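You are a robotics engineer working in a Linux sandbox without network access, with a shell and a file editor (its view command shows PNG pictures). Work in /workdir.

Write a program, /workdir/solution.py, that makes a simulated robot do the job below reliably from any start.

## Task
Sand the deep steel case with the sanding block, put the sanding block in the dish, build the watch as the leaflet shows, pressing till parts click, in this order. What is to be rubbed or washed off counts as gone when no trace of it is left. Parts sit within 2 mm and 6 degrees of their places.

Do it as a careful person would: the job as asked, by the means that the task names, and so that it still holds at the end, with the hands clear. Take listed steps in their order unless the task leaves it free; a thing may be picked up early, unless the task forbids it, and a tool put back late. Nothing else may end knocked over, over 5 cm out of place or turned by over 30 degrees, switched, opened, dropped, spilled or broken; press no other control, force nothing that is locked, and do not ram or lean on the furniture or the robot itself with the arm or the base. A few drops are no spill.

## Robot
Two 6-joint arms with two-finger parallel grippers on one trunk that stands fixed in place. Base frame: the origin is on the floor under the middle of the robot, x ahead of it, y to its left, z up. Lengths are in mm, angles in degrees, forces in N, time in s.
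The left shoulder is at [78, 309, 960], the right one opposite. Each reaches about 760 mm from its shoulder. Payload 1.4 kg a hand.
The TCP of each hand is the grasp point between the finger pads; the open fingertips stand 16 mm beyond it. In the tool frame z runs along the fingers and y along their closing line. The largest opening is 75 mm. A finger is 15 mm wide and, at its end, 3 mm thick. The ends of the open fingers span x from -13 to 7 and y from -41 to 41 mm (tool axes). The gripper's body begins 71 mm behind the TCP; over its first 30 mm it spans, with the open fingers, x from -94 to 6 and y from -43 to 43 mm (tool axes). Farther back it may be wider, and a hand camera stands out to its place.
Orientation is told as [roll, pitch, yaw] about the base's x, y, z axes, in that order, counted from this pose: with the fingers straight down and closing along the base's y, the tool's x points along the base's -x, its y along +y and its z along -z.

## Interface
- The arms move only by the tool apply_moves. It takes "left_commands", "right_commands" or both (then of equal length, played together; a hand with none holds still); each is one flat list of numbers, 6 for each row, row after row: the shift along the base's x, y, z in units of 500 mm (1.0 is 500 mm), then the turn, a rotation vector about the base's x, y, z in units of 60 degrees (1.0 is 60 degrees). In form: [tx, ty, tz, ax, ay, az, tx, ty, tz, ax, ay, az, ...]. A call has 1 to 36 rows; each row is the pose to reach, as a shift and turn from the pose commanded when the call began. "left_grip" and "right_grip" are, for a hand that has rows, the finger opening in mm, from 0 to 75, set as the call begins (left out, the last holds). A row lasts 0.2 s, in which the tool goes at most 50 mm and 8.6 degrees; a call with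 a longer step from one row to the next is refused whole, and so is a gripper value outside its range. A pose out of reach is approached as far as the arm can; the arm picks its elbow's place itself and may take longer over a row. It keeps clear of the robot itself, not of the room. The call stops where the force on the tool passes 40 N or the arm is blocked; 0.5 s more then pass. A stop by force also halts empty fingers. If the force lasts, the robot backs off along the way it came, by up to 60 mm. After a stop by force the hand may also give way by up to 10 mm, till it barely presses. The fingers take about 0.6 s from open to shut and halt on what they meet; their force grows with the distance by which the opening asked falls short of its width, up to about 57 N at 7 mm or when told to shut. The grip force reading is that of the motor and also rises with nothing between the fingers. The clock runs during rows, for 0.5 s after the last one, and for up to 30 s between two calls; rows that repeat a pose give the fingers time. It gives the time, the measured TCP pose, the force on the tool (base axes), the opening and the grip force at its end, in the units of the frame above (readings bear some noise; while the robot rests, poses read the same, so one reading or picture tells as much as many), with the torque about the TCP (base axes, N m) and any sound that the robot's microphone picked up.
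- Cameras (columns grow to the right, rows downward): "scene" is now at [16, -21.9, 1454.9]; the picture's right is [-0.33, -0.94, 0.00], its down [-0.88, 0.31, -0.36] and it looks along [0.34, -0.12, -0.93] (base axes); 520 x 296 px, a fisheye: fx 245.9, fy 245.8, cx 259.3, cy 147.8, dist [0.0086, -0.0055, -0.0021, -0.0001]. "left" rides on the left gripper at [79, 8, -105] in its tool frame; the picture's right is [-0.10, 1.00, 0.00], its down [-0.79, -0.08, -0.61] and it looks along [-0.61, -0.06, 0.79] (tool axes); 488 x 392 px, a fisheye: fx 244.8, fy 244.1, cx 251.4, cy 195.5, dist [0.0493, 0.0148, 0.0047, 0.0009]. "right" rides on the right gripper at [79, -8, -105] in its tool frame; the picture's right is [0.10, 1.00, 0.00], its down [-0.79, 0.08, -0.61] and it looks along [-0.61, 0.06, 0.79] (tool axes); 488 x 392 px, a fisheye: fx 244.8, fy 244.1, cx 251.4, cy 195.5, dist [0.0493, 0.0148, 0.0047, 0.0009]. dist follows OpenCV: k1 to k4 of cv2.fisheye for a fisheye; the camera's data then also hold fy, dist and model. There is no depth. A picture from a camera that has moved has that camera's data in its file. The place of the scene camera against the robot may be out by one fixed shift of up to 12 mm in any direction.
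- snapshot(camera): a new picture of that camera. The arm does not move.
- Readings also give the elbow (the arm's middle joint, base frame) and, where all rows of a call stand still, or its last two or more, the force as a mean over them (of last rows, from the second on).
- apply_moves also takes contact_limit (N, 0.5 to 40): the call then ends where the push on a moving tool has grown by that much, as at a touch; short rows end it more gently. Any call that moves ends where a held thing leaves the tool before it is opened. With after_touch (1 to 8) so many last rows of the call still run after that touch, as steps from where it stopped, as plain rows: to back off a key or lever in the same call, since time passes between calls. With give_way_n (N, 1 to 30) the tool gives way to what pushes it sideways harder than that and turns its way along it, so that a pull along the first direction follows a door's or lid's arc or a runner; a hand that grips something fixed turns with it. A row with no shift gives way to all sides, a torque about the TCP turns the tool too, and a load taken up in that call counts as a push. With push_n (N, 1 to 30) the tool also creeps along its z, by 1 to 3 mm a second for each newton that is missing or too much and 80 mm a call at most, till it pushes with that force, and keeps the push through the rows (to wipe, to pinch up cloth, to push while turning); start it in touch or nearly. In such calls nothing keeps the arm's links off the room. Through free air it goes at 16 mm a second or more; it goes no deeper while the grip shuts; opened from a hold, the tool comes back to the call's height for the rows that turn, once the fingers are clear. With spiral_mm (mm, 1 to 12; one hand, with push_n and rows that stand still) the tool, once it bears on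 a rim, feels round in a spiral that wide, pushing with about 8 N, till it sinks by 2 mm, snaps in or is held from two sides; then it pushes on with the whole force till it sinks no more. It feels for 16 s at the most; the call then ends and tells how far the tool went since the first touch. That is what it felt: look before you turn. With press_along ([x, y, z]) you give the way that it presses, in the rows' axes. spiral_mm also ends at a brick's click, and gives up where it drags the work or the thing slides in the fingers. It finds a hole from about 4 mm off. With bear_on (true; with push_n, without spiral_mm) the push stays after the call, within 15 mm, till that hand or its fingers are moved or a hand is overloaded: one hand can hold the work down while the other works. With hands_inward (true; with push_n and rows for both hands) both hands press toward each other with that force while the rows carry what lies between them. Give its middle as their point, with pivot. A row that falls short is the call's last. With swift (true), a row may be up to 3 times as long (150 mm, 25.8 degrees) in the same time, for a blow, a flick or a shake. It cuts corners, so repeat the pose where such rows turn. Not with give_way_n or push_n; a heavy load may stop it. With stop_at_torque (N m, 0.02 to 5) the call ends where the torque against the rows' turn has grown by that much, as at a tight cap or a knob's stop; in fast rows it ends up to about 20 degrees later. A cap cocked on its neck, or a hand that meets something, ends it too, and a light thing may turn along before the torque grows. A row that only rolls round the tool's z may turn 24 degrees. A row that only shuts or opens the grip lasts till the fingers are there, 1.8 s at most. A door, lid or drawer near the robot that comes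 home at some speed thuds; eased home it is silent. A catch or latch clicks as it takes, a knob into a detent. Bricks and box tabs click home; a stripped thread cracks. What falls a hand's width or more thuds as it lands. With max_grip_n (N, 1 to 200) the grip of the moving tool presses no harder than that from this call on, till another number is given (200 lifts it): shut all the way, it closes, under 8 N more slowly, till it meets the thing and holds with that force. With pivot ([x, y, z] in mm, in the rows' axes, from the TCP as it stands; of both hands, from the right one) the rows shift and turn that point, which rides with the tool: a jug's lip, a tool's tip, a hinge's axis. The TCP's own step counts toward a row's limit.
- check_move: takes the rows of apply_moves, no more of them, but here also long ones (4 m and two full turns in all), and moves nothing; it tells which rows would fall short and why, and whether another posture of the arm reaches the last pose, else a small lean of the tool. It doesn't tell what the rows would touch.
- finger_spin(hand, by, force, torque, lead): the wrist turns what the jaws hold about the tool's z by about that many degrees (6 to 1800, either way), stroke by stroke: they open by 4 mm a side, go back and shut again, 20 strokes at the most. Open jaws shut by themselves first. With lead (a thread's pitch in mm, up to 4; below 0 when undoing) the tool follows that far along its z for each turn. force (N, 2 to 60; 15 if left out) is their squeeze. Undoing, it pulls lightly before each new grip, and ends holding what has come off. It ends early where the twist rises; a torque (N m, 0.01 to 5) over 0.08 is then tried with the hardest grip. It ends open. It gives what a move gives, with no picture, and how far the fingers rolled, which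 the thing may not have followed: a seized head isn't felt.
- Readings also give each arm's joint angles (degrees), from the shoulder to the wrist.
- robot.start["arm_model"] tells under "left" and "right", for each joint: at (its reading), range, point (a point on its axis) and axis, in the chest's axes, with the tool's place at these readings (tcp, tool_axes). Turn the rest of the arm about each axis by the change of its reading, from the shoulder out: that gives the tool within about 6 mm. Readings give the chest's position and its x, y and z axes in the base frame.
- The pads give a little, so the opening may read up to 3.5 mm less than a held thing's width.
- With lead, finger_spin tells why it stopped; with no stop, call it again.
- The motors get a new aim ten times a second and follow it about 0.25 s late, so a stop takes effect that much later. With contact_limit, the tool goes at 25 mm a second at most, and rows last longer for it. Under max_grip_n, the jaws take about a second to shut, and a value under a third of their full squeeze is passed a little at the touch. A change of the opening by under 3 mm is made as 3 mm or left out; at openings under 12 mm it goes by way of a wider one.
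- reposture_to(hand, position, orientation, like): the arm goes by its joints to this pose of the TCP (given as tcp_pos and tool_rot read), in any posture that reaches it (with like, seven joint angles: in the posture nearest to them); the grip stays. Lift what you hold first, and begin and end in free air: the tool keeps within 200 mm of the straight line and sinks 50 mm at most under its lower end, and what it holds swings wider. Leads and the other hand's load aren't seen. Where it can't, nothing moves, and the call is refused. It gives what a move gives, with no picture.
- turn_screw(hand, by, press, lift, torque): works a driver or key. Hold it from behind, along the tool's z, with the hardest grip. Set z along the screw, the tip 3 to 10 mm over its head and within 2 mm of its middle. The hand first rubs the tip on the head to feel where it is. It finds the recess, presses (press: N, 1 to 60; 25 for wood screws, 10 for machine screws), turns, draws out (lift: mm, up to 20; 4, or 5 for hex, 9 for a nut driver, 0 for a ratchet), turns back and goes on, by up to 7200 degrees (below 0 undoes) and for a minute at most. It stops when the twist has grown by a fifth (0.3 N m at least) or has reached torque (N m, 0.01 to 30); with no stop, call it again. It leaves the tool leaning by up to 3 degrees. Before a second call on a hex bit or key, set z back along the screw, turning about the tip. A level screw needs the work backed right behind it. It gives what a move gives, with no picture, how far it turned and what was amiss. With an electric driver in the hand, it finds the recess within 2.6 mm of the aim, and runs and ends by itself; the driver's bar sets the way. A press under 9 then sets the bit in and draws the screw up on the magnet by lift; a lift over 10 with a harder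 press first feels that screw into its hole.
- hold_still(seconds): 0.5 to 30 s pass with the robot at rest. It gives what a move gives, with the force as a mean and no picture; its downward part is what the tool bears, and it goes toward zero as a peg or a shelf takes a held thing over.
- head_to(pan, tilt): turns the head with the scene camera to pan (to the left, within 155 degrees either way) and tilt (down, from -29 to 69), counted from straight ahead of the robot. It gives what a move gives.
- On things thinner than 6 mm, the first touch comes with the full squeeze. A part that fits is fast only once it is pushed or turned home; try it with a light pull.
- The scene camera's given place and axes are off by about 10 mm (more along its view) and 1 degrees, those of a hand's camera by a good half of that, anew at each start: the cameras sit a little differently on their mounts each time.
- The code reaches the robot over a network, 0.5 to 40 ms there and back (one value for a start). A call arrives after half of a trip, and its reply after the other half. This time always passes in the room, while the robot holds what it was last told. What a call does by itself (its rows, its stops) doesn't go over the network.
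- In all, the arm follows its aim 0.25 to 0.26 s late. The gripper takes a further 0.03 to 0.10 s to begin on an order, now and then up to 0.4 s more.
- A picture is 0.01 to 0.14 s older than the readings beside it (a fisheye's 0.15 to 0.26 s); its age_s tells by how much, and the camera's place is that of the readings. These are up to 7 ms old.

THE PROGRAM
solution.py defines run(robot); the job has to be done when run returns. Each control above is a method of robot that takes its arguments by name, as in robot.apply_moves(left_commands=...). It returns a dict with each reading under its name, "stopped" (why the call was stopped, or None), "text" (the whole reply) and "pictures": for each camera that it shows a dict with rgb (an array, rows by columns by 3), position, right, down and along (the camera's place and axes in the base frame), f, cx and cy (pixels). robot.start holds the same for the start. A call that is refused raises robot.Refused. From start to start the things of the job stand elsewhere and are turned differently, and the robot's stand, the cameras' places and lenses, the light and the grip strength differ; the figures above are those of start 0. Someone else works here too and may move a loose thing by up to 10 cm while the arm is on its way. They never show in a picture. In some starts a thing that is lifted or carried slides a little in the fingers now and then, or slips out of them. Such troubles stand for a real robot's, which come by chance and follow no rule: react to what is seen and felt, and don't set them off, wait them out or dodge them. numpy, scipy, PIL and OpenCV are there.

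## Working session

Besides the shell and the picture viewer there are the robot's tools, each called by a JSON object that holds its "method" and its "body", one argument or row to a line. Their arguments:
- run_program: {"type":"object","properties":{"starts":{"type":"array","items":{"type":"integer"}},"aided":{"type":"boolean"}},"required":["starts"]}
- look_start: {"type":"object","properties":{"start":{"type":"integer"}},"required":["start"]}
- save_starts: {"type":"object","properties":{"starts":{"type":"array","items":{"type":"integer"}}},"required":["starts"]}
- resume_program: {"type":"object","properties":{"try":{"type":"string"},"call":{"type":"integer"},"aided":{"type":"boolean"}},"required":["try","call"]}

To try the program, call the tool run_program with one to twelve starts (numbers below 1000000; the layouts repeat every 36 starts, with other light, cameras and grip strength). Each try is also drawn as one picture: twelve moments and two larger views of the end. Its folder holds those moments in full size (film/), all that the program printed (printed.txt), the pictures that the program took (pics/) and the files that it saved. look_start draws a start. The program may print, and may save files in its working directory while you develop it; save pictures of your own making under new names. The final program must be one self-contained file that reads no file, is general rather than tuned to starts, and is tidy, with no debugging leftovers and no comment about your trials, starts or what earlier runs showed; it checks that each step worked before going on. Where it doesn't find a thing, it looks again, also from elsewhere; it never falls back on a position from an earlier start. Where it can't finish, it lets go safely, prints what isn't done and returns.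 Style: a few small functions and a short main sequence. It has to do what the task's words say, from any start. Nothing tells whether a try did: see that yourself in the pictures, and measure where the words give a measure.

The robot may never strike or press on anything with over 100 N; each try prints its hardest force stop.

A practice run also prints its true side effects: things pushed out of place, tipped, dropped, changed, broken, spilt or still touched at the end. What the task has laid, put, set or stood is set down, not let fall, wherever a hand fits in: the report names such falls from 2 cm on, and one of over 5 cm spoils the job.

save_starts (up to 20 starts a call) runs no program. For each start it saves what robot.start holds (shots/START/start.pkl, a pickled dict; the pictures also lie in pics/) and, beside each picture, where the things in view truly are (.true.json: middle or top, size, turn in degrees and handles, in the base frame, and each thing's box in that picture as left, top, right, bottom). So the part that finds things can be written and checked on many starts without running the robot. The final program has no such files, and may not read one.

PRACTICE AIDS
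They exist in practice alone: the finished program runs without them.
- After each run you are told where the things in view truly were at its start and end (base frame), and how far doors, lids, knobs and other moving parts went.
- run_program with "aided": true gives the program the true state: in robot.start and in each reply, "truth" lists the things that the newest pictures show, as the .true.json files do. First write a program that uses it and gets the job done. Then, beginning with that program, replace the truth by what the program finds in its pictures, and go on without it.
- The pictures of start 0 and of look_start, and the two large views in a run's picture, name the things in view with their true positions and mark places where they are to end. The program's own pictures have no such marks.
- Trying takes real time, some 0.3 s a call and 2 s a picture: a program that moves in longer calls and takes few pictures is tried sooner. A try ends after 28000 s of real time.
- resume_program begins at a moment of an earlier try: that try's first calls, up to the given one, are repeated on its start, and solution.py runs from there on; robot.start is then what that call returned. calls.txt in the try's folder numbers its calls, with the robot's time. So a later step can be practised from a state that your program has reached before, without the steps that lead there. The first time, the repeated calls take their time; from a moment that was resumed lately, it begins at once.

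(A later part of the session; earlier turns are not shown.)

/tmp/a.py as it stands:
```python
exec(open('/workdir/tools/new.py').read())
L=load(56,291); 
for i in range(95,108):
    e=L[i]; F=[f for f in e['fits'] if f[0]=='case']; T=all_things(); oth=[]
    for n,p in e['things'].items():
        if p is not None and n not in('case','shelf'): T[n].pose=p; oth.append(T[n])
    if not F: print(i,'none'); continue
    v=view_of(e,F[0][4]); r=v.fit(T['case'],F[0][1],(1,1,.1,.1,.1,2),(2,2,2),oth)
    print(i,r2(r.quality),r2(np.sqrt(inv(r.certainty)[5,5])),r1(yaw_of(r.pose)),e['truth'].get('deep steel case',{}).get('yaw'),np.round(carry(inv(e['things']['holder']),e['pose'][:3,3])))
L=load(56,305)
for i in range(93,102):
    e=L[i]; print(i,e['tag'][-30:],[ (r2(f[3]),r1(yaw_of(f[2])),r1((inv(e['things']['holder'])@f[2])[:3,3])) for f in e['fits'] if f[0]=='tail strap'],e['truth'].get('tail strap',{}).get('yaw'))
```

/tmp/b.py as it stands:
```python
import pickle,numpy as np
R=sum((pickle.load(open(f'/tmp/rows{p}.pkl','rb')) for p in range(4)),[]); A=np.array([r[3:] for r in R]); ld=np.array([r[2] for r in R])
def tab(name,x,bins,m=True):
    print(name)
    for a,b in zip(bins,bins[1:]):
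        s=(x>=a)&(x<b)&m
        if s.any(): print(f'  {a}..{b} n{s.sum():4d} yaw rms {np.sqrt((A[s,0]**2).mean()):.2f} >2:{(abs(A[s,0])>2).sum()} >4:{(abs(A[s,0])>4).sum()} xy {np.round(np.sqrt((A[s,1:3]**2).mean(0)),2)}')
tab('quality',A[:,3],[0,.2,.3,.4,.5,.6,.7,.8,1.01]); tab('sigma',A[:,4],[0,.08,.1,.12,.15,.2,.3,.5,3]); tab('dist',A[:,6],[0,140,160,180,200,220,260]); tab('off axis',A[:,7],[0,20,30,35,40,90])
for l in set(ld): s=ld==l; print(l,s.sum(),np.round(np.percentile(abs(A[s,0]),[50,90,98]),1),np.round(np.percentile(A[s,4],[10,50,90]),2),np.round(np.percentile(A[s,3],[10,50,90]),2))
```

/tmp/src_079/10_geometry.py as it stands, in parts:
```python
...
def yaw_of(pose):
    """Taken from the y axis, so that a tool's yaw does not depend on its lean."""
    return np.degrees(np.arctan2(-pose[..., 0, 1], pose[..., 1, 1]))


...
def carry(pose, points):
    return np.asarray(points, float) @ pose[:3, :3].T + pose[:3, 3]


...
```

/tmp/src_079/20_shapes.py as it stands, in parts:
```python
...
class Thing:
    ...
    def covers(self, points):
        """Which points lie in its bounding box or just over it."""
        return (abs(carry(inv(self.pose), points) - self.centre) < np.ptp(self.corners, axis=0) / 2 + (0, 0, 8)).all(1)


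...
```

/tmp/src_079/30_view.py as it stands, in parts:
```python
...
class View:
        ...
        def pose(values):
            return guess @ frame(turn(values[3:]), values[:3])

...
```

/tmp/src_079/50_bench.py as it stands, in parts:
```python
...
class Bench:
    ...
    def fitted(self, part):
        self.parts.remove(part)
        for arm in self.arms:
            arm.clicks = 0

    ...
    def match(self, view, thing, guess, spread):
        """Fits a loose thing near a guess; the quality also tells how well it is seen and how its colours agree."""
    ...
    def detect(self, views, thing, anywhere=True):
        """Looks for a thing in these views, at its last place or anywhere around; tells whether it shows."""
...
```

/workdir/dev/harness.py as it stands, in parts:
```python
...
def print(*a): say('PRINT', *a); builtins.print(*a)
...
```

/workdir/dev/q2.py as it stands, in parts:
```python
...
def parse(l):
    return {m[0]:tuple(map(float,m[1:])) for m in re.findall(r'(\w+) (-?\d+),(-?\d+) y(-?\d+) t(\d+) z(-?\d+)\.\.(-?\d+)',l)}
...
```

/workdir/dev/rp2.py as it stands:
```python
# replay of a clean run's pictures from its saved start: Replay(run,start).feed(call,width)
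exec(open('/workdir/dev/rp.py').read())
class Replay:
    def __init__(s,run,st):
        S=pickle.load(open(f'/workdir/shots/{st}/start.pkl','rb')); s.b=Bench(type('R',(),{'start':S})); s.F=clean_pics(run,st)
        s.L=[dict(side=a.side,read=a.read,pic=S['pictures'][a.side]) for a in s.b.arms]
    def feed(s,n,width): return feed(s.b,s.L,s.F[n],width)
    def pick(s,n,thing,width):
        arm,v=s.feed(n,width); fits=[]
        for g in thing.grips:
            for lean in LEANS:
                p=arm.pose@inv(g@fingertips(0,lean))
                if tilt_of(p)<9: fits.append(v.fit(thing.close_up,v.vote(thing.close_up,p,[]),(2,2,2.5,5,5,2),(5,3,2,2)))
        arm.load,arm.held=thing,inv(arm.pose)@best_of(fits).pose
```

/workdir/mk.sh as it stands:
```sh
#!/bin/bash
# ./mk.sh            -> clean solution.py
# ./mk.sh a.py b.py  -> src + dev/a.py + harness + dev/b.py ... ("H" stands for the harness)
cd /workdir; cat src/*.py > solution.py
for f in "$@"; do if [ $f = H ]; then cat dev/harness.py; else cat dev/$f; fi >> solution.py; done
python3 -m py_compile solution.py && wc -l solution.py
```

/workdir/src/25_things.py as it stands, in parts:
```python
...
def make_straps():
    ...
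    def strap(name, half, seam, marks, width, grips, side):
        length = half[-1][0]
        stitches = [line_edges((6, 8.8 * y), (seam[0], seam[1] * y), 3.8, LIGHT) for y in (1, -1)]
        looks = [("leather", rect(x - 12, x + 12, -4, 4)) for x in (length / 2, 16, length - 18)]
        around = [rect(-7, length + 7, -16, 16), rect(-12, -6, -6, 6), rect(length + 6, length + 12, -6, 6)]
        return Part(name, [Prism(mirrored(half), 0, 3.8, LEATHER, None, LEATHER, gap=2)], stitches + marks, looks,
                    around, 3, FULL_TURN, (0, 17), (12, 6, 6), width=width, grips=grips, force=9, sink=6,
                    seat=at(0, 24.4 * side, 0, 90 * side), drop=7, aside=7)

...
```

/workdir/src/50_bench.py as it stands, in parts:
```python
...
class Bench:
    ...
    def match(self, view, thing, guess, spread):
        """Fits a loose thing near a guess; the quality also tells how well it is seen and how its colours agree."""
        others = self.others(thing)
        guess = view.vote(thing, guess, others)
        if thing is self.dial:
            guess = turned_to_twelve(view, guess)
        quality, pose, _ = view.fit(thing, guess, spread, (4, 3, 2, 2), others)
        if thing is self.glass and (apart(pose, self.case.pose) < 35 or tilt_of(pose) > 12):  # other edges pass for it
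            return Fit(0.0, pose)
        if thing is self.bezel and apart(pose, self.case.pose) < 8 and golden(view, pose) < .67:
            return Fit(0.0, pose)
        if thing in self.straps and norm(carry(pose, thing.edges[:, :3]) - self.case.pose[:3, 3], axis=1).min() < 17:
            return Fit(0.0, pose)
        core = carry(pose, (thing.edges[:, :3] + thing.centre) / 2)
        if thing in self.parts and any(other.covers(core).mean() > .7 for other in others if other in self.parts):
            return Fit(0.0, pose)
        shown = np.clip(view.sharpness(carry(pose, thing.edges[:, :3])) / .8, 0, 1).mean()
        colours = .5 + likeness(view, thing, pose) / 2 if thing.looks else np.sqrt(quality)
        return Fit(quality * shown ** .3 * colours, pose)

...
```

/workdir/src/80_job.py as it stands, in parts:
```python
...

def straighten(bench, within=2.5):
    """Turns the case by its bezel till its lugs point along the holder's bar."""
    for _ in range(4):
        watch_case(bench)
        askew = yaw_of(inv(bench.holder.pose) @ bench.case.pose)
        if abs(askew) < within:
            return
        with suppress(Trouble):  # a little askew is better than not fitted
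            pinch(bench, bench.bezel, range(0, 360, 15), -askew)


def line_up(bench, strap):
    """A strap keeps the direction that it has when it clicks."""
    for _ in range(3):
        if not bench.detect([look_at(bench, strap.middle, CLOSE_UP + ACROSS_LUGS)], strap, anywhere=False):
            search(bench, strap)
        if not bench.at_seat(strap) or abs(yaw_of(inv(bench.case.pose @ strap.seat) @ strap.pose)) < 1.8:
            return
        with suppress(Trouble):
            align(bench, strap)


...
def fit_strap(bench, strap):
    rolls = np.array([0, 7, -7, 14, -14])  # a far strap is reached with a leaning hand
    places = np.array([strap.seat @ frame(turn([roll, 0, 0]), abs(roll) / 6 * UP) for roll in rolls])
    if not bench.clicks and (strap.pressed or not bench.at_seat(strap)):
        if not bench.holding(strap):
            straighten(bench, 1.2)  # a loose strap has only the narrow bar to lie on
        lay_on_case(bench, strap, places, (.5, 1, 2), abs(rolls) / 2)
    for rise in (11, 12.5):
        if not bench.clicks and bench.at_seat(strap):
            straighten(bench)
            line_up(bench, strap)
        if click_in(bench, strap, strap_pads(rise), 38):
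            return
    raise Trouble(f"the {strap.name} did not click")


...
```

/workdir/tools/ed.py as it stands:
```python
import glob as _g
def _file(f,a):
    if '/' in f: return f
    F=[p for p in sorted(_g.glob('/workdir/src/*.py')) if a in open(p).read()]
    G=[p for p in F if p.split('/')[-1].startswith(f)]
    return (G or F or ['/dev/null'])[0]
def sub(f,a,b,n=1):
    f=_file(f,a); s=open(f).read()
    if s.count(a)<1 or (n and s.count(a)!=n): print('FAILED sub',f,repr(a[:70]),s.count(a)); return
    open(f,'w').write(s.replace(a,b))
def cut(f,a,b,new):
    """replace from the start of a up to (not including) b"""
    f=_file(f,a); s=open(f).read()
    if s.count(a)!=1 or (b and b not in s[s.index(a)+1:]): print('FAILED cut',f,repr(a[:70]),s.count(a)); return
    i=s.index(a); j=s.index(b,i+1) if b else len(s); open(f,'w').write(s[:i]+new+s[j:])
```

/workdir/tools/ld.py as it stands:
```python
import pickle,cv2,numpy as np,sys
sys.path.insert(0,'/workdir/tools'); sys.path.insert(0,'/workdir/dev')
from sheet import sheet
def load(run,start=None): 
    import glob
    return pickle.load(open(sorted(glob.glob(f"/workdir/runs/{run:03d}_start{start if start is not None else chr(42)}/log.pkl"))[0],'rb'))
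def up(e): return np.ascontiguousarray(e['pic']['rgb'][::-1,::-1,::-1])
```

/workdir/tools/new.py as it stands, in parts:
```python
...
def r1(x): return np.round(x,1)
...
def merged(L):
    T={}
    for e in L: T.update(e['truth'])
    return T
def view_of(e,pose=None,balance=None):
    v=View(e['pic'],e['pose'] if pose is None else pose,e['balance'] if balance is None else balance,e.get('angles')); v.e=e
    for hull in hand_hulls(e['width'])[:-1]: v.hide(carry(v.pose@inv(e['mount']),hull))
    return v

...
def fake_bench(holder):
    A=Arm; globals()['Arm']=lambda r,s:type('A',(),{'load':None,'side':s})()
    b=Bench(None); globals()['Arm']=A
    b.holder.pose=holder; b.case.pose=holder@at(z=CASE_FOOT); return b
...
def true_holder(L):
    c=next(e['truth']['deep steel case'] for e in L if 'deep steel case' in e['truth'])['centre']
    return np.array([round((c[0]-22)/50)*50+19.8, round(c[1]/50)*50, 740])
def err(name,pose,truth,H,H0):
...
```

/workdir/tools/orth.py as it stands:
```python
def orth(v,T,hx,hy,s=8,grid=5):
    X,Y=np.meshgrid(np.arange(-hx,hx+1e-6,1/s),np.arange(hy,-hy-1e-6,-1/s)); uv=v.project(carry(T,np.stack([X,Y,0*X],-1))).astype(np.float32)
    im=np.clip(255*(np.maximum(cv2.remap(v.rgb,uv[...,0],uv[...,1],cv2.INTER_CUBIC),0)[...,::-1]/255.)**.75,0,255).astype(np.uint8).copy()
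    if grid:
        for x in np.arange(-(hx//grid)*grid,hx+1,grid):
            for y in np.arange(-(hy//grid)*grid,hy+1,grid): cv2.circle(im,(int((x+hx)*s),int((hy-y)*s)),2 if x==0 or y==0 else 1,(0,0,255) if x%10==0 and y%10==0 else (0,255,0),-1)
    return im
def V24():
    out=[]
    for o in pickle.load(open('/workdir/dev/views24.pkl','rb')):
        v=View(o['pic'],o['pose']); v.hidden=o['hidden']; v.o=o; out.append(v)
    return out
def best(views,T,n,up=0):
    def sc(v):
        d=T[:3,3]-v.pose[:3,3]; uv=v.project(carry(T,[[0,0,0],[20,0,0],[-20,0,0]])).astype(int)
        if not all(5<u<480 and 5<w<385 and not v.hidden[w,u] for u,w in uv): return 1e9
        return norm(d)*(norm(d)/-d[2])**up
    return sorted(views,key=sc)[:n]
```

```bash
cd /workdir && cat > dev/x8.py <<'E'
import sys
exec(open('/workdir/dev/rp2.py').read())
run,st=int(sys.argv[1]),int(sys.argv[2]); calls=list(map(int,sys.argv[3:]))
R=Replay(run,st); b=R.b
for n in sorted(R.F):
    if n<56 or n in calls:
        b.buckle.pose=b.tail.pose=None
        arm,v=R.feed(n,75)
        if n>56:
            t=f'{n} case {b.case in v.things} {r1((inv(b.holder.pose)@b.case.pose)[:2,3])} {r1(yaw_of(inv(b.holder.pose)@b.case.pose))}'
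            for s in b.straps:
                seat=b.case.pose@s.seat; q,p=b.match(v,s,seat,(3,3,.3,.5,.5,3))[:2]; r=inv(seat)@p
                if q>.35: t+=f' | {s.name[:4]} q{q:.2f} end {r1(r[:2,3])} yaw {r1(yaw_of(r))} mid {r1(carry(r,s.centre)[1])}'
            print(t)
E
(python3 dev/x8.py 79 395 1440 1501 1506 1511 1536 1565 1625 1630 1675 > /tmp/a1 &  python3 dev/x8.py 79 390 1498 1550 1555 1560 1592 1644 1649 1680 > /tmp/a2 & python3 dev/x8.py 79 392 1435 1490 1496 1501 1532 1564 1594 1643 1648 1679 > /tmp/a3 & wait); for k in 1 2 3; do cat /tmp/a$k; echo; done; python3 dev/ru11.py 79 384 385 386 387 388 389
```

```text
1440 case True [ 0.3 -0.1] -0.6
1501 case False [ 0.3 -0.1] -0.6 | buck q0.38 end [1.5 0.7] yaw -3.6 mid -1.6
1506 case True [ 0.3 -0.3] -0.6 | buck q0.69 end [ 2.6 -0.8] yaw -2.3 mid -2.3
1511 case False [ 0.3 -0.3] -0.6 | buck q0.70 end [ 2.2 -0.6] yaw -3.2 mid -2.6
1536 case False [ 0.3 -0.3] -0.6 | buck q0.69 end [ 2.2 -0.7] yaw -2.6 mid -2.3
1565 case True [ 0.3 -0.7] -0.2 | buck q0.63 end [-0.5 -0.2] yaw -2.5 mid -1.7
1625 case True [ 0.2 -1. ] -0.5 | buck q0.66 end [ 0.  -0.3] yaw -2.2 mid -1.7 | tail q0.68 end [2.8 1.4] yaw -0.1 mid 1.3
1630 case False [ 0.2 -1. ] -0.5 | buck q0.43 end [-1.2  0.5] yaw -2.0 mid -0.8 | tail q0.41 end [7.7 0.3] yaw -0.1 mid 0.2
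1675 case True [ 0.1 -0.7] -0.4 | buck q0.67 end [-0.1 -0.2] yaw -2.2 mid -1.6 | tail q0.72 end [0.4 0.5] yaw -0.1 mid 0.4

1498 case True [0.4 0.1] -0.5
1550 case True [0.3 0.2] -0.1 | buck q0.54 end [-0.4  0.2] yaw -2.2 mid -1.2
1555 case True [ 0.5 -0. ] -0.3 | buck q0.68 end [ 0.2 -1. ] yaw -1.1 mid -1.7
1560 case False [ 0.5 -0. ] -0.3 | buck q0.72 end [0.6 0.8] yaw -1.2 mid 0.1
1592 case True [0.5 0.1] -0.2 | buck q0.73 end [ 0.4 -0.3] yaw -1.9 mid -1.6
1644 case True [0.5 0.4] -0.2 | buck q0.70 end [ 0.4 -0.2] yaw -1.9 mid -1.4 | tail q0.68 end [3.1 0.9] yaw 0.5 mid 1.4
1649 case False [0.5 0.4] -0.2 | tail q0.69 end [ 1.3 -0.8] yaw 0.4 mid -0.3
1680 case True [0.5 0.4] -0.6 | buck q0.71 end [-0.1 -0.3] yaw -1.8 mid -1.4 | tail q0.74 end [-0.1  0.4] yaw 0.5 mid 0.9

1435 case True [-0.1  0.1] 1.1
1490 case False [-0.1  0.1] 1.1 | buck q0.61 end [-0.1  0.4] yaw -2.4 mid -1.1
1496 case True [-0.3  0.2] 1.1 | buck q0.74 end [ 0.3 -1.1] yaw -1.1 mid -1.8
1501 case True [-0.   0.3] 2.1 | buck q0.77 end [-0.2 -0.4] yaw -2.5 mid -1.9
1532 case True [-0.2  0.2] 0.9 | buck q0.73 end [-0.3 -0.2] yaw -1.1 mid -0.9
1564 case True [-0.3  0.2] 1.4 | buck q0.72 end [ 0.2 -0.3] yaw -1.5 mid -1.3
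1594 case True [-0.4  0.4] 0.3 | buck q0.74 end [ 0.2 -0.5] yaw -1.4 mid -1.4
1643 case True [-0.7  0.4] -1.5 | buck q0.70 end [-0.1 -0.2] yaw -1.6 mid -1.2 | tail q0.81 end [0.9 0.7] yaw 1.5 mid 2.1
1648 case False [-0.7  0.4] -1.5 | tail q0.73 end [1.2 0.6] yaw 1.6 mid 2.2
1679 case True [-0.7  0.2] -2.0 | buck q0.70 end [-0.2 -0.2] yaw -1.3 mid -1.0 | tail q0.81 end [0.5 0.5] yaw 1.9 mid 2.4

384 rubs 16 looks [577, 1063] 1063
385 rubs 16 looks [575, 1105] 1105
386 rubs 16 looks [559, 1047] 1047
387 rubs 16 looks [569, 1185] 1185
388 rubs 16 looks [571, 1101] 1101
389 rubs 32 looks [563, 1056, 1550, 2040] 2040
```

View /workdir/v/a.png

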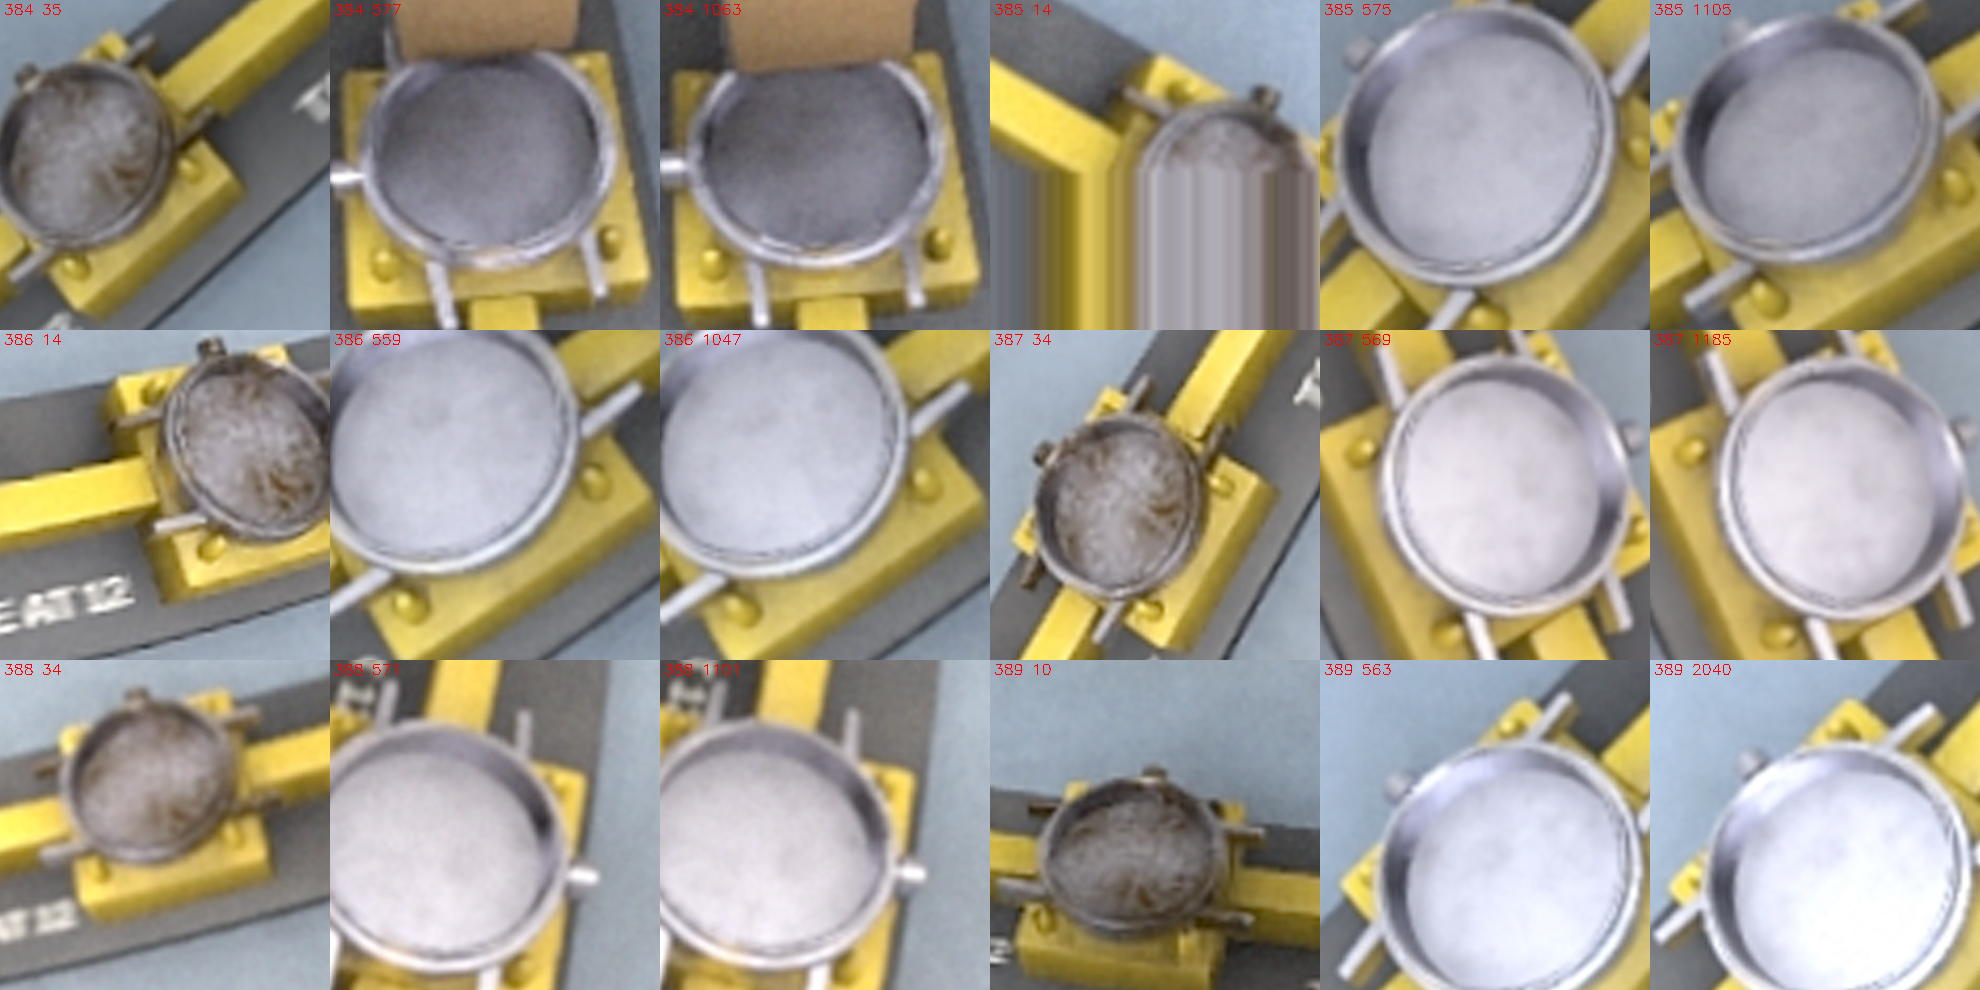

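```bash
cd /workdir && python3 dev/cp.py 79 388 list 2080 3400
```

```text
1590 r 2080 503 -38 810 | 1600 l 2114 527 -39 790 | 1606 l 2121 527 -39 784 | 1612 l 2128 527 -41 779 | 1628 r 2167 530 -102 799 | 1634 r 2183 404 -245 782 | 1640 r 2193 404 -246 764 | 1646 r 2199 405 -247 758 | 1651 r 2206 406 -253 769 | 1658 r 2218 520 -134 788 | 1664 r 2224 518 -135 776 | 1678 r 2241 519 -132 774 | 1685 r 2256 530 -100 798 | 1690 r 2262 544 -165 797 | 1695 r 2269 516 -134 872 | 1700 r 2278 436 -65 861 | 1705 r 2293 513 -226 865 | 1710 r 2305 435 -203 863 | 1715 r 2315 522 -65 868 | 1725 l 2346 511 76 871 | 1730 l 2353 435 137 863 | 1735 l 2360 355 -14 867 | 1744 r 2383 355 -179 864 | 1749 r 2391 377 -348 865 | 1754 r 2401 507 -268 866 | 1759 r 2427 530 -103 799 | 1764 r 2435 406 -68 862 | 1769 r 2448 337 3 861 | 1774 r 2457 457 -136 865 | 1779 r 2470 336 -137 862 | 1784 r 2488 446 -46 866 | 1794 l 2522 513 78 873 | 1799 l 2528 434 137 864 | 1804 l 2535 355 -14 867 | 1813 r 2559 356 -178 865 | 1818 r 2566 377 -348 864 | 1823 r 2576 506 -269 865 | 1828 r 2603 530 -102 798 | 1833 r 2611 406 -68 861 | 1838 r 2623 336 3 862 | 1843 r 2633 456 -137 865 | 1848 r 2646 336 -137 862 | 1854 r 2671 526 -104 870 | 1859 r 2681 531 -146 877 | 1864 r 2690 452 -76 861 | 1869 r 2704 507 -204 853 | 1874 r 2716 453 -190 861 | 1884 l 2743 512 78 872 | 1889 l 2750 434 137 864 | 1894 l 2757 356 -13 868 | 1903 r 2780 356 -178 864 | 1908 r 2788 376 -349 864 | 1913 r 2798 505 -270 865 | 1918 r 2825 530 -101 800 | 1923 r 2831 446 -46 861 | 1928 r 2850 527 -144 874 | 1933 r 2859 447 -75 862 | 1938 r 2874 501 -205 851 | 1943 r 2886 530 -102 799 | 1948 r 2894 526 -145 782 | 1953 r 2907 436 -200 861 | 1958 r 2918 524 -60 870 | 1963 r 2934 521 -103 786 | 1969 r 2959 525 -120 784 | 1979 r 2983 521 -104 789 | 1985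 r 2990 521 -112 776 | 1994 r 3007 517 -119 873 | 1999 r 3022 439 -52 862 | 2004 r 3036 516 -213 867 | 2009 r 3048 530 -101 800 | 2015 r 3062 538 -128 784 | 2021 r 3086 460 -193 863 | 2026 r 3102 532 -114 868 | 2032 r 3125 544 -127 784 | 2038 r 3132 545 -127 760 | 2052 r 3149 545 -127 759 | 2066 r 3166 546 -127 759 | 2080 r 3183 547 -128 758 | 2092 r 3206 529 -102 793 | 2098 r 3218 548 -125 787 | 2104 r 3231 548 -104 766 | 2111 r 3245 529 -103 795 | 2117 r 3259 542 -102 784 | 2123 r 3272 545 -102 769 | 2129 r 3279 545 -100 763 | 2134 r 3287 543 -105 773 | 2140 r 3295 517 -107 781 | 2146 r 3301 518 -108 773 | 2152 r 3308 518 -104 766 | 2157 r 3313 516 -104 786 | 2163 r 3326 529 -100 799 | 2168 r 3332 522 -168 809 | 2173 r 3340 526 -64 787 | 2179 r 3346 525 -60 780 | 2185 r 3353 525 -61 776 | 2194 r 3367 512 -295 868 | 2199 r 3375 531 -103 799 | 
```

```bash
cd /workdir && python3 dev/ru11.py 79 390 391 392 393 394 395; python3 -c "
import cv2; im=cv2.imread('v/a.png'); cv2.imwrite('v/b.png',cv2.resize(im,None,fx=.7,fy=.7,interpolation=cv2.INTER_AREA))"; python3 dev/cp.py 79 388 520,-120,760 1.6 105 4 1678 1690 1695 1700 1759 1918 1948 1985 1994 2009 2026 2080
```

```text
390 rubs 16 looks [642, 1129] 1129
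391 rubs 17 looks [558, 1045] 1106
392 rubs 16 looks [604, 1095] 1095
393 rubs 16 looks [562, 1048] 1048
394 rubs 16 looks [558, 1044] 1044
395 rubs 16 looks [577, 1063] 1063
```

View /workdir/v/b.png

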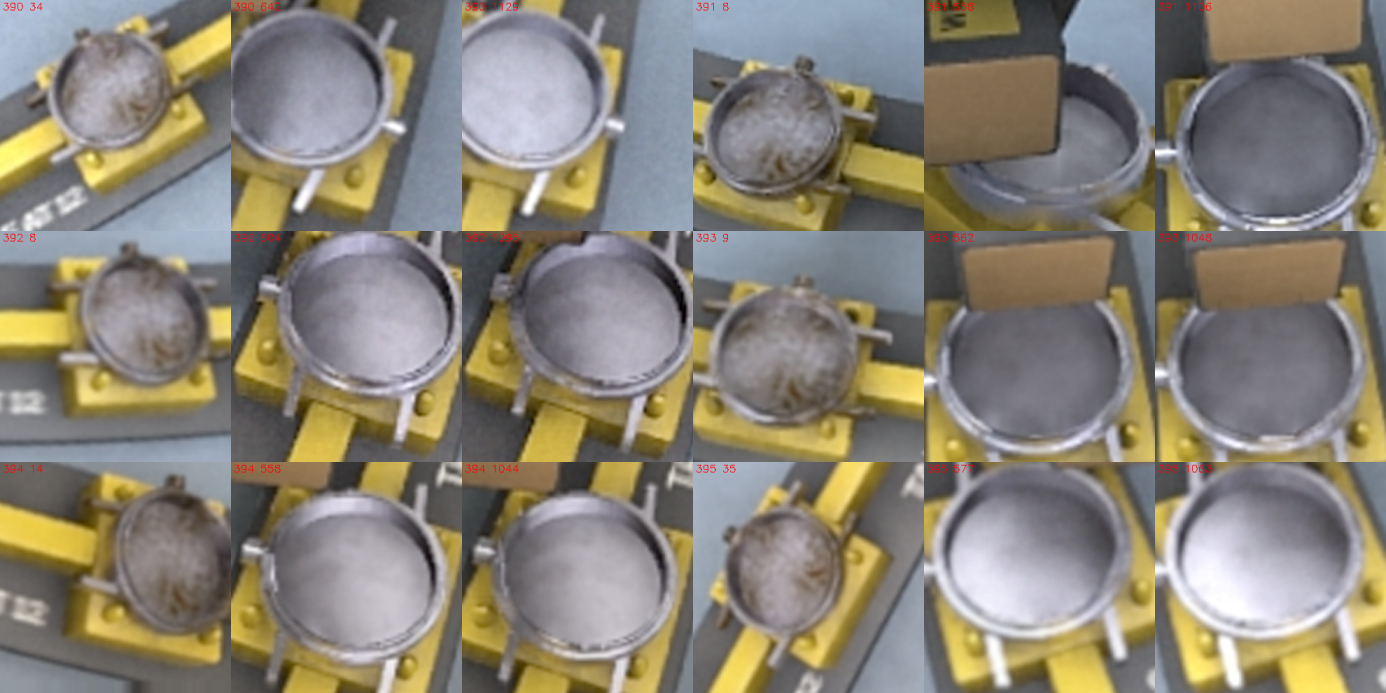

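View /workdir/v/a.png

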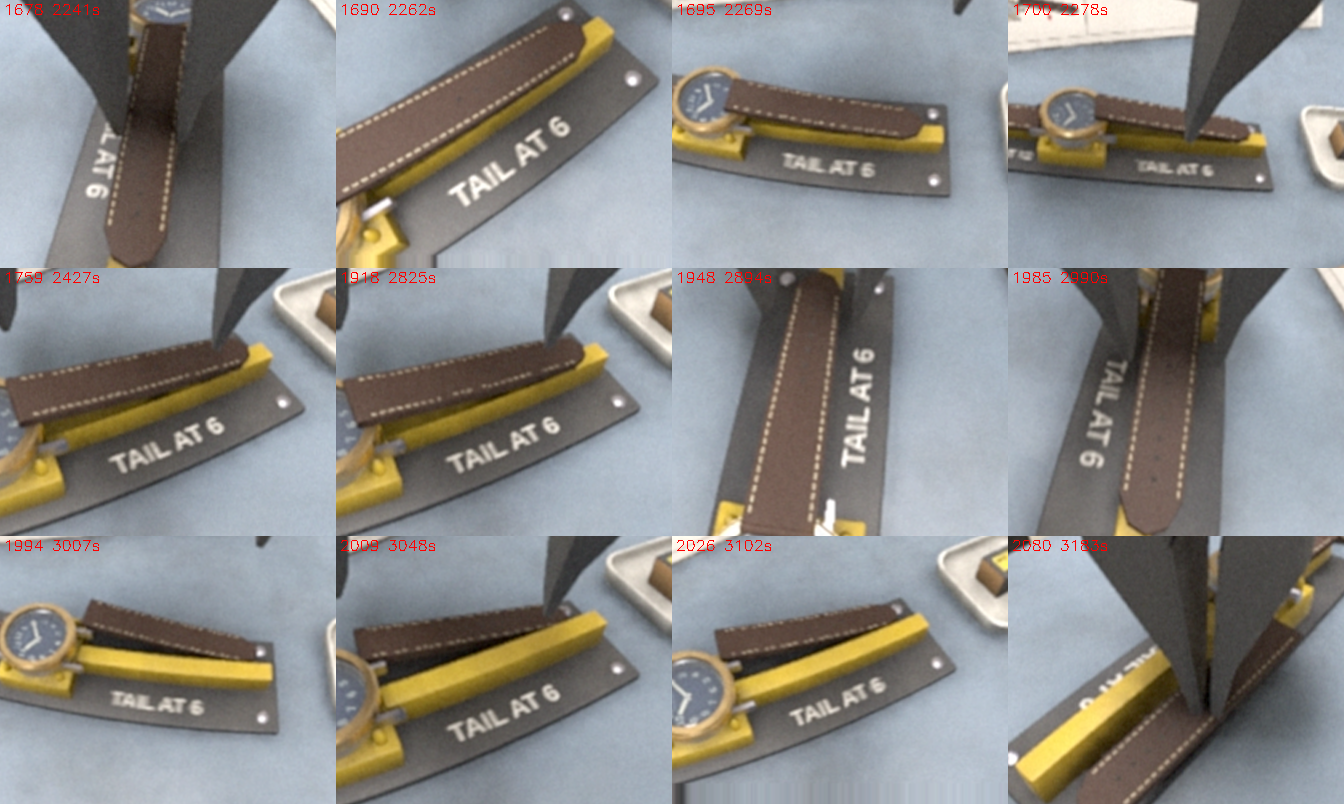

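```bash
cd /workdir; sed -n 1,60p src/35_search.py; cat dev/o1.py; cat > dev/x9.py <<'E'
import sys,time
exec(open('/workdir/dev/rp2.py').read())
R=Replay(79,388); b=R.b
def rel(T): 
    r=inv(b.holder.pose)@T; return f'{r1(r[:3,3])} yaw {r1(yaw_of(r))} up {r1(r[:2,2]*57)}'
for n in sorted(R.F):
    if n<56 or n==1628: R.feed(n,75)
for p in (b.ring,b.dial,b.glass,b.bezel,b.buckle): p.pose=b.case.pose@p.seat; b.fitted(p)
b.block.pose=None
for n in (1690,1695,1700,1705,1710,1715,1759,1764,1774,1784,1994,1999,2004,2009):
    b.tail.pose=None; arm,v=R.feed(n,75); t=str(n)
    for levels in ((0,17),(0,17,31)):
        b.tail.levels=levels; b.tail.pose=None; t0=time.time(); ok=b.detect([v],b.tail); t+=f' | {rel(b.tail.pose) if ok else "-"} {time.time()-t0:.1f}s'
    print(t)
E
python3 dev/x9.py
```

```text
# ------------------------------------------------------------------ searching

CELL = 2.0
GRID = np.stack(np.meshgrid(np.arange(100, 800, CELL), np.arange(-650, 550, CELL), indexing="ij"), -1)


def cells(points):
    """Indices of the map's cells under these points."""
    index = np.clip((points[..., :2] - GRID[0, 0]) / CELL + .5, 0, np.subtract(GRID.shape[:2], 1)).astype(int)
    return index[..., 0], index[..., 1]


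def level(z):
    return np.dstack([GRID, np.full(GRID.shape[:2], z)])


def agreement(thing, shares):
    """How well the shares of the materials along a thing's outlines agree with its looks."""
    return np.prod([share if wanted else (1 - .7 * share) ** 2 for (*_, wanted), share in zip(thing.looks, shares)], 0)


def by_colours(view, thing, pixels, clear):
    """Rows of x, y, yaw and how well the colours there agree with the thing's looks; pixels are those of the map."""
    maps = {material: np.where(clear, view.sample(pixels, view.materials[material]), .3)
            for material, *_ in thing.looks}
    material, points, _ = thing.looks[0]
    starts = GRID[maps[material] > .5]
    starts, found = starts[::len(starts) // 2500 + 1], []
    for yaw in thing.yaws:
        spin = turn([0, 0, yaw])[:2, :2].T
        origins = starts - points[0] @ spin
        shares = [maps[material][cells(origins[:, None] + spots @ spin)].mean(1) for material, spots, _ in thing.looks]
        found.append(np.c_[origins, np.full(len(origins), yaw), agreement(thing, shares)])
    return np.vstack(found)


def slopes(picture):
    """A map's gradients, as complex numbers."""
    picture = cv2.GaussianBlur(picture, (0, 0), .6)
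    return np.gradient(picture, axis=0) + 1j * np.gradient(picture, axis=1)


def circled(directions, radius, order):
    """How well a map of directions points to each cell from a circle round it; with order 2, to it or away."""
    offsets = CELL * (np.arange(-14, 15)[:, None] + 1j * np.arange(-14, 15))
    band = np.exp(-(abs(offsets) - radius) ** 2 / 4)
    return fftconvolve(directions, band / band.sum() * np.exp(-1j * order * np.angle(offsets)), "same").real


def by_roundness(view, thing, pixels, clear):
    """The same for a round part that shines or is clear: how well the edges there follow its outline."""
    picture = view.sample(pixels)
    slope = slopes(picture - .85 * picture.mean(2, keepdims=True))
    scores = circled(clear * (slope ** 2).sum(2) / ((abs(slope) ** 2).sum(2) + 1.5), thing.width / 2, 2)
    return np.dstack([GRID, 0 * scores, scores])[scores > .3]


def glass_on_table(view):
exec(open('/workdir/tools/new.py').read())
import time
def one(a):
    L=load(*a); L=[e for e in L if e['tag'].startswith('survey')]; H=L[-1]['things']['holder']; H0=true_holder(L); T=merged(L)
    b=fake_bench(H); V=[view_of(e) for e in L]; t=time.process_time(); out=[]
    for th in b.loose:
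        S=[]; f=b.fit; b.fit=lambda *a:(S.append(f(*a)),S[-1])[1]; b.detect(V,th); del b.fit
        E=err(th.name,th.pose,T,H,H0); S.sort(key=lambda s:-s[0])
        nxt=[s[0] for s in S if apart(s[1],S[0][1])>20][:1]
        bad=E is None or norm(E[:2])>8 or abs(E[2])>5 or abs(E[3])>8
        out.append(f"{th.name[:6]} {S[0][0] if S else 0:.2f}/{nxt[0] if nxt else 0:.2f}"+(f" !{None if E is None else np.round(E).astype(int)}" if bad else ''))
    return f'{a[1]} {time.process_time()-t:.0f}s '+' '.join(out)
if __name__=='__main__':
    from multiprocessing import Pool
    jobs=[(int(r),int(d.split('start')[1])) for r in sys.argv[1:] for d in sorted(glob.glob(f'/workdir/runs/{int(r):03d}_start*'))]
    for s in Pool(2).imap(one,jobs): print(s)
1690 | [  11.4 -117.1    8.3] yaw 93.7 up [ -6.  -19.2] 1.4s | [  1.8 -13.5  39.3] yaw -89.3 up [-0.1 -7.7] 5.4s
1695 | - 1.7s | [  0.4 -13.7  40.4] yaw -89.1 up [-5.8 -9.6] 6.1s
1700 | - 4.2s | - 8.0s
1705 | - 0.3s | - 0.4s
1710 | - 0.5s | - 2.2s
1715 | - 2.0s | [  1.4 -13.4  39.5] yaw -89.3 up [-2.5 -8.8] 6.4s
1759 | - 3.5s | [  1.2 -13.5  40. ] yaw -88.9 up [-0.6 -9.1] 7.7s
1764 | - 4.0s | - 7.3s
1774 | - 1.8s | - 6.2s
1784 | - 3.7s | - 7.7s
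1994 | - 6.4s | - 8.1s
1999 | - 3.2s | - 4.9s
2004 | [ 34.5 -20.    6. ] yaw -97.7 up [-0.2  0.3] 3.1s | [ 34.5 -20.    6. ] yaw -97.7 up [-0.2  0.3] 4.2s
2009 | [-1.7 27.6 24.4] yaw 88.6 up [0.6 0.3] 3.0s | [-1.7 27.6 24.4] yaw 88.6 up [0.6 0.3] 5.1s
```

```bash
cd /workdir && nproc && python3 - <<'E'
exec(open('tools/ed.py').read())
sub('25','(0, 17), (12, 6, 6)','(0, 17, 31), (12, 6, 6)')
sub('50','''        if thing in self.parts and any(other.covers(core).mean() > .7 for other in others if other in self.parts):
''','''        rivals = [other for other in others if other in (*self.parts, *self.straps)]
        if thing in self.parts and any(rival.covers(core).mean() > .7 for rival in rivals):
''')
sub('80','def straighten(bench, within=2.5):','def straighten(bench):')
sub('80','if abs(askew) < within:','if abs(askew) < 1.2:')
sub('80','''straighten(bench, 1.2)  # a loose strap has only the narrow bar to lie on''','''straighten(bench)  # a loose strap has only the narrow bar to lie on''')
sub('80','strap.pose)) < 1.8:','strap.pose)) < 1.5:')
E
cat > dev/o7.py <<'E'
exec(open('/workdir/tools/new.py').read())
import time
def one(a):
    L=load(*a); L=[e for e in L if e['tag'].startswith('survey')][:8]; H=L[-1]['things']['holder']; H0=true_holder(L); T=merged(L)
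    b=fake_bench(H); V=[view_of(e) for e in L]; out=[]
    for th in (*b.trays,b.block): b.detect(V,th)
    for levels in ((0,17),(0,17,31)):
        t=time.process_time(); b.tail.pose=b.buckle.pose=None
        for th in (b.tail,b.buckle):
            th.levels=levels; b.detect(V,th); E=err(th.name,th.pose,T,H,H0)
            out.append(f"{th.name[:4]} {None if E is None else np.round(E).astype(int)}")
        out.append(f'{time.process_time()-t:.0f}s |')
    return f'{a[1]} '+' '.join(out)
if __name__=='__main__':
    from multiprocessing import Pool
    jobs=[(int(r),int(d.split('start')[1])) for r in sys.argv[1:] for d in sorted(glob.glob(f'/workdir/runs/{int(r):03d}_start*'))]
    for s in Pool(2).imap(one,jobs): print(s,flush=True)
E
timeout 420 python3 dev/o7.py 75 78
```

```text
2
1013 tail [-1 -1  0  0] buck [-2  1  0  0] 20s | tail [-1 -1  0  0] buck [-2  1  0  0] 17s |
1017 tail [ 1 -2  2  1] buck [ 0 -2  1  0] 25s | tail [ 1 -2  2  1] buck [ 0 -2  1  0] 23s |
1022 tail [ 0 -1  2  0] buck [-1  0  2 -1] 15s | tail [ 0 -1  2  0] buck [-1  0  1 -1] 17s |
1026 tail [ 0 -2  0  0] buck [1 1 0 0] 21s | tail [ 0 -2  0  0] buck [1 1 0 0] 21s |
1041 tail [-1 -2  1  0] buck [ 0 -1  0 -1] 26s | tail [-1 -2  1  0] buck [ 0 -1  0 -1] 22s |
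1062 tail [ 0 -2  0  0] buck [ 0 -1  1  1] 25s | tail [ 0 -2  0  0] buck [ 0 -1  1  1] 21s |
338 tail [ 0 -2  1  0] buck [-1 -1  1 -1] 19s | tail [ 0 -2  1  0] buck [-1 -1  1 -1] 18s |
342 tail [ 1  0 -9  0] buck [-1 -2  4 -1] 21s | tail [-1 -3  0  0] buck [-1 -2  4 -1] 20s |
357 tail [ 2  1 -1  0] buck [ 0 -1 -1 -2] 23s | tail [ 2  1 -1  0] buck [ 0 -1 -1 -2] 23s |
365 tail [-1 -1  0  0] buck [-2  1  1  0] 16s | tail [-1 -1  0  0] buck [-2  1  1  0] 17s |
369 tail [ 1 -2  2  0] buck [ 1 -2  0  0] 18s | tail [ 1 -2  2  0] buck [ 1 -2  0  0] 20s |
1124 tail [-1  0  2 -1] buck [-1  0  0  0] 15s | tail [-1  0  2 -1] buck [-1  0  0  0] 15s |
1125 tail [ 1 -3  2  1] buck [ 0 -3  0  0] 23s | tail [ 1 -3  2  1] buck [ 0 -3  0  0] 23s |
1128 tail [ 0 -1  2  0] buck [-1  0  3  0] 22s | tail [ 0 -1  2  0] buck [-1  0  3  0] 25s |
```

```bash
cd /workdir && ./mk.sh && awk 'length>120' solution.py; grep -n -i "trial\|earlier run\|start [0-9]\|debug\|TODO\|open(\|pickle\|truth" solution.py; python3 - <<'E'
import ast,re,collections
s=open('/workdir/solution.py').read(); t=ast.parse(s)
names=[n.name for n in ast.walk(t) if isinstance(n,(ast.FunctionDef,ast.ClassDef))]+[x.id for n in t.body if isinstance(n,ast.Assign) for tt in n.targets for x in ast.walk(tt) if isinstance(x,ast.Name)]+[a.asname or a.name for n in t.body if isinstance(n,(ast.Import,ast.ImportFrom)) for a in n.names]
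print([n for n in names if len(re.findall(r'\b'+re.escape(n)+r'\b',s))<2])
E
sed -n 1,22p solution.py; diff /tmp/clean_079.py solution.py; cp solution.py /tmp/clean_080.py; rm -rf /tmp/src_080; cp -r src /tmp/src_080
```

```text
1798 solution.py
799:        trials = self.errors + 1e-2 * np.vstack([np.zeros(9), np.eye(9)])
800:        gaps = inv(known) @ self.truly(view.angles, trials) @ self.mount @ inv(view.pose) @ seen.pose
[]
"""Sands the watch case, puts the sanding block in the dish and builds the watch."""
from contextlib import suppress
from functools import cached_property
from itertools import cycle, islice, product
from typing import NamedTuple

import cv2
import numpy as np
from numpy.linalg import inv, norm
from scipy.ndimage import gaussian_filter, gaussian_filter1d
from scipy.optimize import linprog
from scipy.signal import fftconvolve
from scipy.spatial.transform import Rotation

# ------------------------------------------------------------------ frames (4x4; mm and degrees)

UP = np.array([0.0, 0.0, 1.0])
FINGERS_DOWN = np.diag([-1.0, 1.0, -1.0])
TABLE = 740.0  # the level that each arm's readings are tied to when it looks at the holder


class Trouble(Exception):
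326c326
<                     around, 3, FULL_TURN, (0, 17), (12, 6, 6), width=width, grips=grips, force=9, sink=6,
---
>                     around, 3, FULL_TURN, (0, 17, 31), (12, 6, 6), width=width, grips=grips, force=9, sink=6,
1038c1038,1039
<         if thing in self.parts and any(other.covers(core).mean() > .7 for other in others if other in self.parts):
---
>         rivals = [other for other in others if other in (*self.parts, *self.straps)]
>         if thing in self.parts and any(rival.covers(core).mean() > .7 for rival in rivals):
1717c1718
< def straighten(bench, within=2.5):
---
> def straighten(bench):
1722c1723
<         if abs(askew) < within:
---
>         if abs(askew) < 1.2:
1733c1734
<         if not bench.at_seat(strap) or abs(yaw_of(inv(bench.case.pose @ strap.seat) @ strap.pose)) < 1.8:
---
>         if not bench.at_seat(strap) or abs(yaw_of(inv(bench.case.pose @ strap.seat) @ strap.pose)) < 1.5:
1750c1751
<             straighten(bench, 1.2)  # a loose strap has only the narrow bar to lie on
---
>             straighten(bench)  # a loose strap has only the narrow bar to lie on
```

```bash
cd /workdir && sed -i 's/\btrials\b/nudged/' src/40_arm.py && ./mk.sh && grep -n "nudged" solution.py && cp solution.py /tmp/clean_080.py && cp src/40_arm.py /tmp/src_080/
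```

```text
1798 solution.py
799:        nudged = self.errors + 1e-2 * np.vstack([np.zeros(9), np.eye(9)])
800:        gaps = inv(known) @ self.truly(view.angles, nudged) @ self.mount @ inv(view.pose) @ seen.pose
1708:    """The glass and the bezel are not gripped again on the case, which would lift it, but nudged to its middle."""
```

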